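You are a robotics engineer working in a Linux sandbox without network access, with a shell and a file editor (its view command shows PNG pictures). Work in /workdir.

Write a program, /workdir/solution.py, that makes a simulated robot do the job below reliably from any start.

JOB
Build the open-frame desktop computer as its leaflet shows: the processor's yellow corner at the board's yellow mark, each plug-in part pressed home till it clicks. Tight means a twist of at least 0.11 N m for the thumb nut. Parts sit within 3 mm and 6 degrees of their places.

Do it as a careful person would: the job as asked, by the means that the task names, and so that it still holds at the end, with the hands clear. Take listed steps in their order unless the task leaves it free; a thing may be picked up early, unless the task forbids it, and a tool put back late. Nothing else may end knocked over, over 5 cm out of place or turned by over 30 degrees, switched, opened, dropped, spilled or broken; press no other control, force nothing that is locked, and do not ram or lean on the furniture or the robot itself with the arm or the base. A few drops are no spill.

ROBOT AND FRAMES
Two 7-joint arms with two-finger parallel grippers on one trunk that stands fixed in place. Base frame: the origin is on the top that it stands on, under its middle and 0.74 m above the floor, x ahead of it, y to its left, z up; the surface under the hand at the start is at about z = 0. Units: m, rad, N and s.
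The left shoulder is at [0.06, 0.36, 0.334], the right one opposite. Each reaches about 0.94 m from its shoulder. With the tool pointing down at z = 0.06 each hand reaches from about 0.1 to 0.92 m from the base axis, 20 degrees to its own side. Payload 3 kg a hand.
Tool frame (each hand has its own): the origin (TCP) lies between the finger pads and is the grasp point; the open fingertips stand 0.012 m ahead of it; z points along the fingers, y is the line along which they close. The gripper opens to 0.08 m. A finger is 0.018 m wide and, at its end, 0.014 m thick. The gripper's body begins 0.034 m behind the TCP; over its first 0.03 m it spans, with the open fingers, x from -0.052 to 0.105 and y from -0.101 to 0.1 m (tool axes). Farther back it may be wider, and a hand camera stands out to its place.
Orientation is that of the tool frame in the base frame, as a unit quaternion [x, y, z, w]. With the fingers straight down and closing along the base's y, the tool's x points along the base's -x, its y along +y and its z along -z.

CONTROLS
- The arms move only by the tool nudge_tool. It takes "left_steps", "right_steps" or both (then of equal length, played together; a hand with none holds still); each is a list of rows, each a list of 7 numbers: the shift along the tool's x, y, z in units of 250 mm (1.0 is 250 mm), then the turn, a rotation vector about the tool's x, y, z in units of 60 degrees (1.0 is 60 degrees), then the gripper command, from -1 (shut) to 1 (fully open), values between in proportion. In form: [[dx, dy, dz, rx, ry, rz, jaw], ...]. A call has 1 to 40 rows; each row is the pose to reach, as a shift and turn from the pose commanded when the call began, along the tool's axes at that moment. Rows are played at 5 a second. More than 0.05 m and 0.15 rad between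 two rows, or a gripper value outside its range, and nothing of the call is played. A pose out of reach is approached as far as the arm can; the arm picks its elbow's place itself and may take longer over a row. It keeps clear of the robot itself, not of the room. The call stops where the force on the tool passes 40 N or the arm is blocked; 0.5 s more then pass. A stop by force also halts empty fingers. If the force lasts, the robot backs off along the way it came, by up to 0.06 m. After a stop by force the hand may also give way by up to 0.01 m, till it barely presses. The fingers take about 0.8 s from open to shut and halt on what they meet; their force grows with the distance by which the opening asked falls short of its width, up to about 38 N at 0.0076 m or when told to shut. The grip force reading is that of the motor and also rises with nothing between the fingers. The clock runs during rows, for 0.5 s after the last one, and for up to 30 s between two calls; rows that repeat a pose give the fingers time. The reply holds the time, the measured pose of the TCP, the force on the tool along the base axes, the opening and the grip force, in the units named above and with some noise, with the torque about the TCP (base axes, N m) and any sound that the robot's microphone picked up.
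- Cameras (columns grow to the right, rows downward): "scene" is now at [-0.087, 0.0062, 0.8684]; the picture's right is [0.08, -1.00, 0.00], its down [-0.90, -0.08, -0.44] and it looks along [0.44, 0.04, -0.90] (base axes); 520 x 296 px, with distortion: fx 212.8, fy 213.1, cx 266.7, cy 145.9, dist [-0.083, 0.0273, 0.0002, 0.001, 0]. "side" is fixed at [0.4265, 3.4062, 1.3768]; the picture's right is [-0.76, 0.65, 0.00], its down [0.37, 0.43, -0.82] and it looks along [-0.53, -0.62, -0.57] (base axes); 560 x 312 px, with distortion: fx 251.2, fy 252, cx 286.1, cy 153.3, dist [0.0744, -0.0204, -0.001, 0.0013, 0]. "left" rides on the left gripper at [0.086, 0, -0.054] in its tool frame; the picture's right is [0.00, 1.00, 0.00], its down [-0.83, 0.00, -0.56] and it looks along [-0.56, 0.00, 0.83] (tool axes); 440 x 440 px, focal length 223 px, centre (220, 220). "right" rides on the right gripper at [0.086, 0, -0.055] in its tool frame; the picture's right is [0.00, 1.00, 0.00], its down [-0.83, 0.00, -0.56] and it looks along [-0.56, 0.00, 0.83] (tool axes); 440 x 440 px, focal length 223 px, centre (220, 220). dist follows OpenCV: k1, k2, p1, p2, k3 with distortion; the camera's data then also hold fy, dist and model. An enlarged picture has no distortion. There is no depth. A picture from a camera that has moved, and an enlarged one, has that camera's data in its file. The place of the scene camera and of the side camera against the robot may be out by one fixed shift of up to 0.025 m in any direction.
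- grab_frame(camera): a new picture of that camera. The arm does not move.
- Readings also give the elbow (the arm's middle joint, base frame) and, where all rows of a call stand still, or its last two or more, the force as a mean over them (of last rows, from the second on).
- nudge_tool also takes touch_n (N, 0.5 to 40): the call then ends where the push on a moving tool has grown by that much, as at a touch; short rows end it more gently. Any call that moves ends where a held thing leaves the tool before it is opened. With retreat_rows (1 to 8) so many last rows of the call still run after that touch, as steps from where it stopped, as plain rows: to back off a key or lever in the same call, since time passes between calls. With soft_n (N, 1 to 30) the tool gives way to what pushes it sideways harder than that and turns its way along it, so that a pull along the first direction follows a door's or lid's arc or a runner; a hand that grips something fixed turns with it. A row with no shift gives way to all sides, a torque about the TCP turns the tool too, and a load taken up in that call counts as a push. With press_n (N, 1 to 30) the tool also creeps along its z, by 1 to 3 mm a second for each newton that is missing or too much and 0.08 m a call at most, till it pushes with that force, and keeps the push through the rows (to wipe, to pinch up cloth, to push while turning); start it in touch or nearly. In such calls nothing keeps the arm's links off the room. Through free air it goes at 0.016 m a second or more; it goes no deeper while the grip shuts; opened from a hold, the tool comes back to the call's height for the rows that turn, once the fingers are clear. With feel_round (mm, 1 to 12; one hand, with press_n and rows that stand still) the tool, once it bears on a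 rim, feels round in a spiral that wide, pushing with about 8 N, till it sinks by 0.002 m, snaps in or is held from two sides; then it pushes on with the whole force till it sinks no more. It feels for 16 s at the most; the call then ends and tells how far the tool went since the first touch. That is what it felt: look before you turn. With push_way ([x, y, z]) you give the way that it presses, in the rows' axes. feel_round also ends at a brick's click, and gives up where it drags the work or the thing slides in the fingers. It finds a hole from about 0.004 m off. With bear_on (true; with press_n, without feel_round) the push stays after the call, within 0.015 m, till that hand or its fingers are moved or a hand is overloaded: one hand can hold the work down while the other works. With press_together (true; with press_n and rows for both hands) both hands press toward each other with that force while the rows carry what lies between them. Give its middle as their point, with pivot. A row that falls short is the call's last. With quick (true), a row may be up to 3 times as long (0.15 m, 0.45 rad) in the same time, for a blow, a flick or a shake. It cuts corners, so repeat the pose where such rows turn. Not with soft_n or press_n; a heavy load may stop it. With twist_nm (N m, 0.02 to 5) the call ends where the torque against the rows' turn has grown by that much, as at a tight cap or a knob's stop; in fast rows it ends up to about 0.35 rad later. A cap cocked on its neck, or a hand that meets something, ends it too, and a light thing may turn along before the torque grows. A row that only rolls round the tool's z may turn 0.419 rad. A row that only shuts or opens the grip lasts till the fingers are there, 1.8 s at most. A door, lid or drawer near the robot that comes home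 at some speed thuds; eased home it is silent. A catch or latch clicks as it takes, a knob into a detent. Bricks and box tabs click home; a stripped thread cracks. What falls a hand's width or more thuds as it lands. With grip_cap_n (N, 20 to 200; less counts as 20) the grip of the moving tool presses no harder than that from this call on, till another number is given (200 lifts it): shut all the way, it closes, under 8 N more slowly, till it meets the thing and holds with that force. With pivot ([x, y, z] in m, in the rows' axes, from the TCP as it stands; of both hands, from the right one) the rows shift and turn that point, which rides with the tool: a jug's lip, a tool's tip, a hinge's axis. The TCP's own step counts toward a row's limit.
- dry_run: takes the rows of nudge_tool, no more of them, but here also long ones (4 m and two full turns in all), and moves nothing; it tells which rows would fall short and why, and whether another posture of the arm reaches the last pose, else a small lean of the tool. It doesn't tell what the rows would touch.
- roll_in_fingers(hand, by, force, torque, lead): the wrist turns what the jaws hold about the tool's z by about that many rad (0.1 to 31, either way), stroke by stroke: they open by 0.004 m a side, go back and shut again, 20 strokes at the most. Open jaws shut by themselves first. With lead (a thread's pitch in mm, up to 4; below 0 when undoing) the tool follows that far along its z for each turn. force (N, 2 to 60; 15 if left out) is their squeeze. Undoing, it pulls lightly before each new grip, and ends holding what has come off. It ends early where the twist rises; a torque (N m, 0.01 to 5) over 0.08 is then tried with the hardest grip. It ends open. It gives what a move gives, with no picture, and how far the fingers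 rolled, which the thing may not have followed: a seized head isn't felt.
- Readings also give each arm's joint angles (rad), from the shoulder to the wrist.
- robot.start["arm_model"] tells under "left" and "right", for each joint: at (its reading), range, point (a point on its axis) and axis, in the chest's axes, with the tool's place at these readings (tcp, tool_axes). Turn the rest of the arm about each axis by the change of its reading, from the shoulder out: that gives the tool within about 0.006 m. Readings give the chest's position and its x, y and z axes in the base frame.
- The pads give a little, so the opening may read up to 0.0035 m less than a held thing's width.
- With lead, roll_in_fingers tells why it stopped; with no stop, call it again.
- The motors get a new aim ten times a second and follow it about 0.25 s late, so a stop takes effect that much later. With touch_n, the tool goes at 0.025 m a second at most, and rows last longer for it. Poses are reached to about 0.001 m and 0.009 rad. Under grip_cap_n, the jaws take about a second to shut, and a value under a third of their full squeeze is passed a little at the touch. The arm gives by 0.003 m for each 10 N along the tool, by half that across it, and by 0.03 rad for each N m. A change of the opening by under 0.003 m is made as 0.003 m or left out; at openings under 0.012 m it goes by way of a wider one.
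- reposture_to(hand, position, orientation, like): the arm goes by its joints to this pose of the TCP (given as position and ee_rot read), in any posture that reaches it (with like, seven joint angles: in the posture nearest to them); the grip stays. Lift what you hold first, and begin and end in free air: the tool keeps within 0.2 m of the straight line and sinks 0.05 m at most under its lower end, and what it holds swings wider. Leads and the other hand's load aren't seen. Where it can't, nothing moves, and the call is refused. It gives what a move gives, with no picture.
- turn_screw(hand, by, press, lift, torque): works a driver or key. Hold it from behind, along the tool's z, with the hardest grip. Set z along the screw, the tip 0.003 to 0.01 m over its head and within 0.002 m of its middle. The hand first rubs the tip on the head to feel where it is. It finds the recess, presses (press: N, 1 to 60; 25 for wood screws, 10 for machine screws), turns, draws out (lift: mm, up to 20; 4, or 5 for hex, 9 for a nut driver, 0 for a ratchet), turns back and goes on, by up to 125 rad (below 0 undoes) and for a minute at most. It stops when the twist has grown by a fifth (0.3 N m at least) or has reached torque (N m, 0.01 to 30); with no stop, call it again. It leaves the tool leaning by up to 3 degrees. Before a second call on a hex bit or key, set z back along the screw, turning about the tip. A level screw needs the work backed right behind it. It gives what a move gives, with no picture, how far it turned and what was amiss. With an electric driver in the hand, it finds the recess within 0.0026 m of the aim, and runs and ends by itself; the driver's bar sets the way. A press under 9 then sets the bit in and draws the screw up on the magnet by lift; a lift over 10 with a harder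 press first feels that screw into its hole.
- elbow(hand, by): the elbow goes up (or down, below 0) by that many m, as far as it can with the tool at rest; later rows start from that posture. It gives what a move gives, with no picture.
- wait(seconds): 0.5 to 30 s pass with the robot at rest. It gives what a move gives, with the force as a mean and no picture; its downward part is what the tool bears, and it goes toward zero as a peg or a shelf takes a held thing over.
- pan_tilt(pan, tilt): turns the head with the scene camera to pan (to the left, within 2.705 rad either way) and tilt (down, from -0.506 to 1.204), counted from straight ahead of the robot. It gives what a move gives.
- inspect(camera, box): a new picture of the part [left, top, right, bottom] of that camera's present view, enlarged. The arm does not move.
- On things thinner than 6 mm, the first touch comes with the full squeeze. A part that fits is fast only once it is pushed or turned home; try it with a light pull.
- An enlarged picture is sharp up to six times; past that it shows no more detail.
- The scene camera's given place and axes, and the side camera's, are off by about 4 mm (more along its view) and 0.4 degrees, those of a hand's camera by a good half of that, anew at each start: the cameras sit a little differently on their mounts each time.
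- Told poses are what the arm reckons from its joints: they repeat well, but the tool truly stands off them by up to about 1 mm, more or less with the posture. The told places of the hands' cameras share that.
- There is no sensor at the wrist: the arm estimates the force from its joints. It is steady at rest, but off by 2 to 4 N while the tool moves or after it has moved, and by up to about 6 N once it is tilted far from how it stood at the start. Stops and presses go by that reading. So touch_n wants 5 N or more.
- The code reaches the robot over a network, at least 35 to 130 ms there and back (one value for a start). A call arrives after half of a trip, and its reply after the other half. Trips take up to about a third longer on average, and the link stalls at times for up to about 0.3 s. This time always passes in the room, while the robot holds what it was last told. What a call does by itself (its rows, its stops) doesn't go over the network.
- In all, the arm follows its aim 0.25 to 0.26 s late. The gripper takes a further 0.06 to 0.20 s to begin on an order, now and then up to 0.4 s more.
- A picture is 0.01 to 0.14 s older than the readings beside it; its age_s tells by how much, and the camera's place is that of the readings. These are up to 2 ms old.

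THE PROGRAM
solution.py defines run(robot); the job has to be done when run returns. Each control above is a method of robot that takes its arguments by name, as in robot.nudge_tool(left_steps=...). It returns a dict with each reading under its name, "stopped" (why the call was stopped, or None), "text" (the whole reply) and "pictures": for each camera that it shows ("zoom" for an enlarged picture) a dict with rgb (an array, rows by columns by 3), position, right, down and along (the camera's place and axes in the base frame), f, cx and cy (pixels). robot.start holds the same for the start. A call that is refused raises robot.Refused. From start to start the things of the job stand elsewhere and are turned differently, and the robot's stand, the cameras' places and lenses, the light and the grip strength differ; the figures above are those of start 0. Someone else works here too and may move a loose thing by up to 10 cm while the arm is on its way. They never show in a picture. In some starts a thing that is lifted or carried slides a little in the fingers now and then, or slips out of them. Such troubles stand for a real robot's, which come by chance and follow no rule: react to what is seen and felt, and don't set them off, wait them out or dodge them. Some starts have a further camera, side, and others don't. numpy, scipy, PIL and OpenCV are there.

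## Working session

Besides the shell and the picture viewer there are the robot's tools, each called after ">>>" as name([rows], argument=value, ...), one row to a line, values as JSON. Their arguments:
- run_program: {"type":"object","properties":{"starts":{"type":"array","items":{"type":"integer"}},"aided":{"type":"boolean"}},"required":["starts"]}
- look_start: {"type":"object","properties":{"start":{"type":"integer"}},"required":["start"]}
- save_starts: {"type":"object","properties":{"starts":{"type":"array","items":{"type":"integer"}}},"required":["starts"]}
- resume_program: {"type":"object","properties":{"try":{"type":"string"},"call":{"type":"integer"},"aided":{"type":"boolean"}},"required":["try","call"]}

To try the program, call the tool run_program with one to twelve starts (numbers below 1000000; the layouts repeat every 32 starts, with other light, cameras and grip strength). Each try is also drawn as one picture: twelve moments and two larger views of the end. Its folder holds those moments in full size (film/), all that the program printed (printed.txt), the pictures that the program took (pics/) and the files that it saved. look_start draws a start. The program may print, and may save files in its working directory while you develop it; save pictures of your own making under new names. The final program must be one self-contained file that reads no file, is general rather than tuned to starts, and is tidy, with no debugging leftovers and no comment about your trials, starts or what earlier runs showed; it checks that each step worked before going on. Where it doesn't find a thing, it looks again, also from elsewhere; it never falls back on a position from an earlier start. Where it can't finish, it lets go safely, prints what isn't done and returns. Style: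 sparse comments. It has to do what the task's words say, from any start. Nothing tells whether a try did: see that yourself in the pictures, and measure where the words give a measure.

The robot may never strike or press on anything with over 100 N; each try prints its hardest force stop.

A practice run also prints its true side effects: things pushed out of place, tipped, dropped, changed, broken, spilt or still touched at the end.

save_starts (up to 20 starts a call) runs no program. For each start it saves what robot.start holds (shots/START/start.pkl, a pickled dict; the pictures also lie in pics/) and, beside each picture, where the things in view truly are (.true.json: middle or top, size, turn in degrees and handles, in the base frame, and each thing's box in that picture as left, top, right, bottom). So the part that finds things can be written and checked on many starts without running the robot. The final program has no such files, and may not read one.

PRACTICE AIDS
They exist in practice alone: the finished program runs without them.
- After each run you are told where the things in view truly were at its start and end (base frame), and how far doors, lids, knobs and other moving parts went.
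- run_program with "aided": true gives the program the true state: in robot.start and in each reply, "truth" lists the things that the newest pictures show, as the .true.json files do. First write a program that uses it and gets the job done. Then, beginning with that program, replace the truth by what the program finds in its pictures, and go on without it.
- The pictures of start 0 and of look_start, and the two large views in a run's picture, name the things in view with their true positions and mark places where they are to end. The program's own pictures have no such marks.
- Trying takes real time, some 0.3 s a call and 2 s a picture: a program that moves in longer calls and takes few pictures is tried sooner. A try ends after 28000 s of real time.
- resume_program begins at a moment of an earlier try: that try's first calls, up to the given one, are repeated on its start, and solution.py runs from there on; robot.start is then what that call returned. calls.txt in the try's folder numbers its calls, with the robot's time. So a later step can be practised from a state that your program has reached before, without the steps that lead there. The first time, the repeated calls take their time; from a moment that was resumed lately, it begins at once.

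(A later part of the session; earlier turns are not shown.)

View /tmp/end.png

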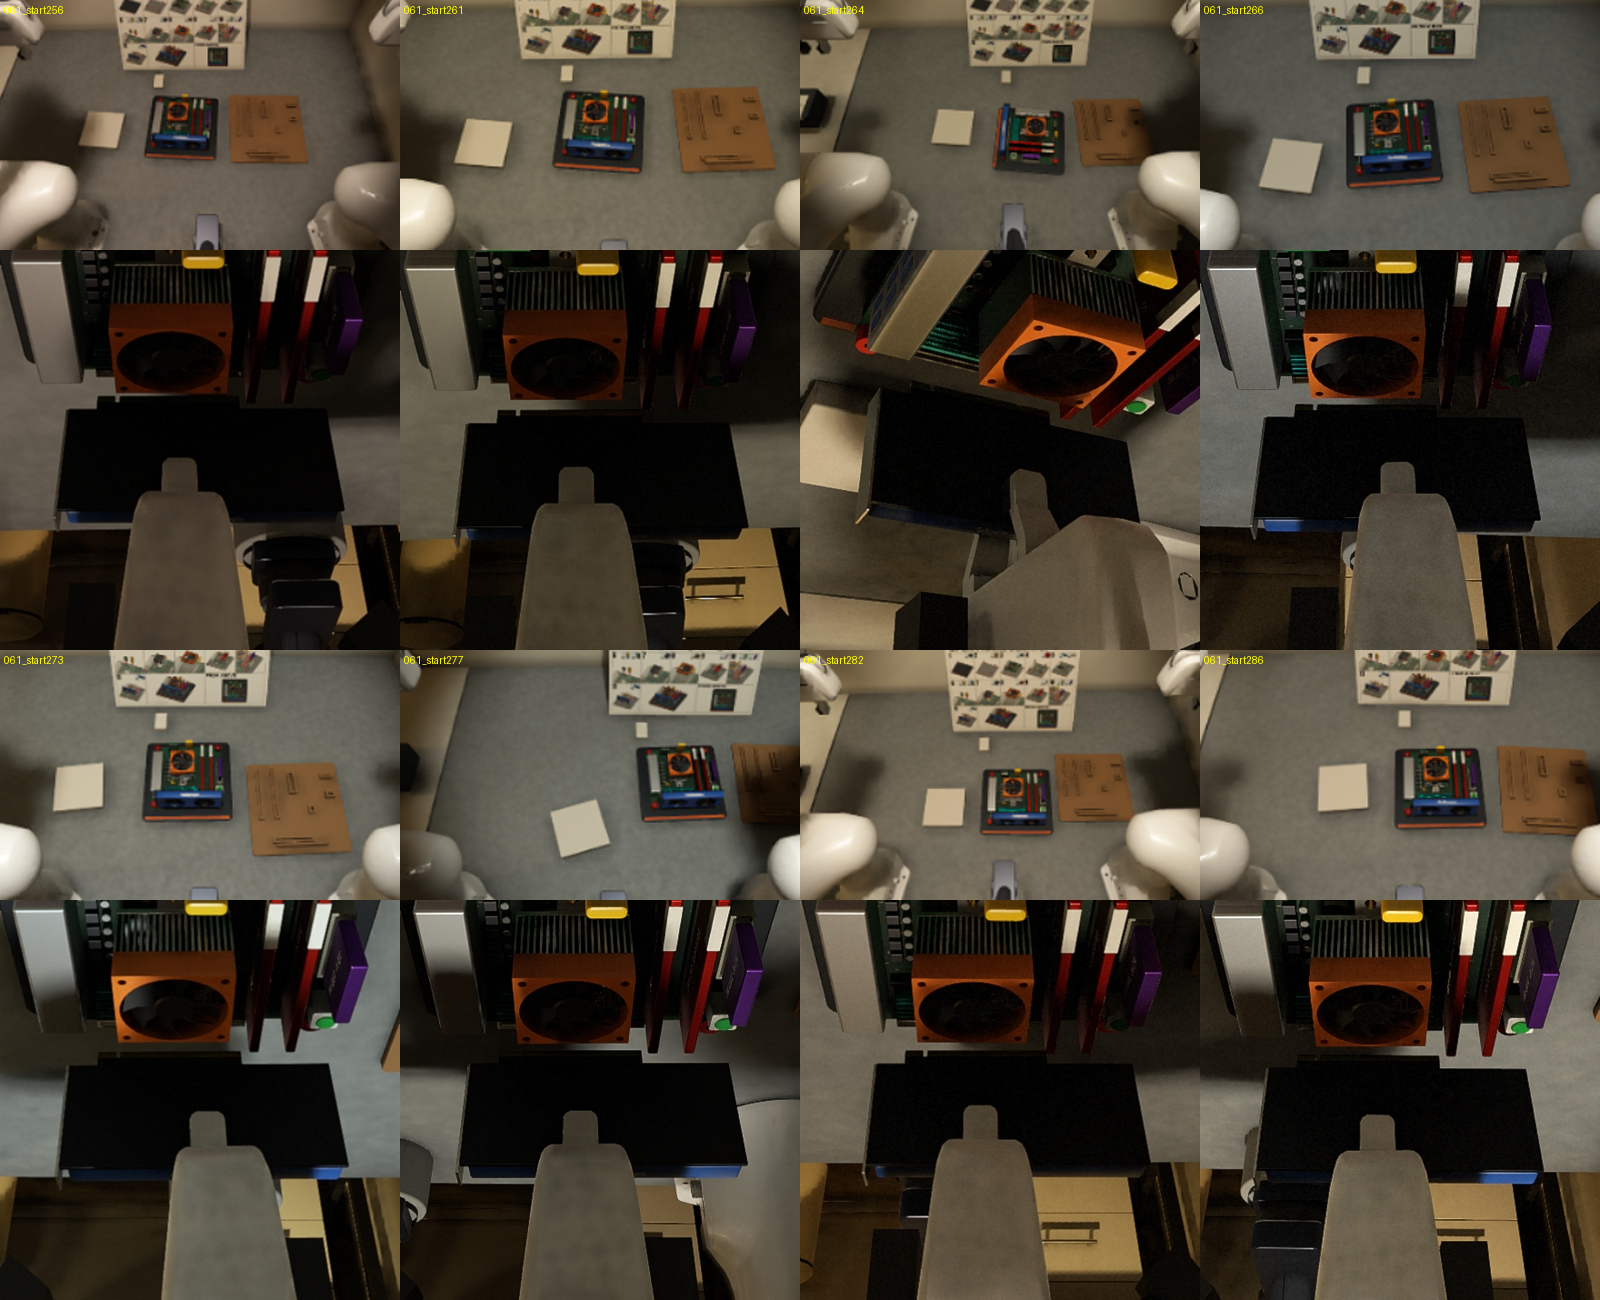

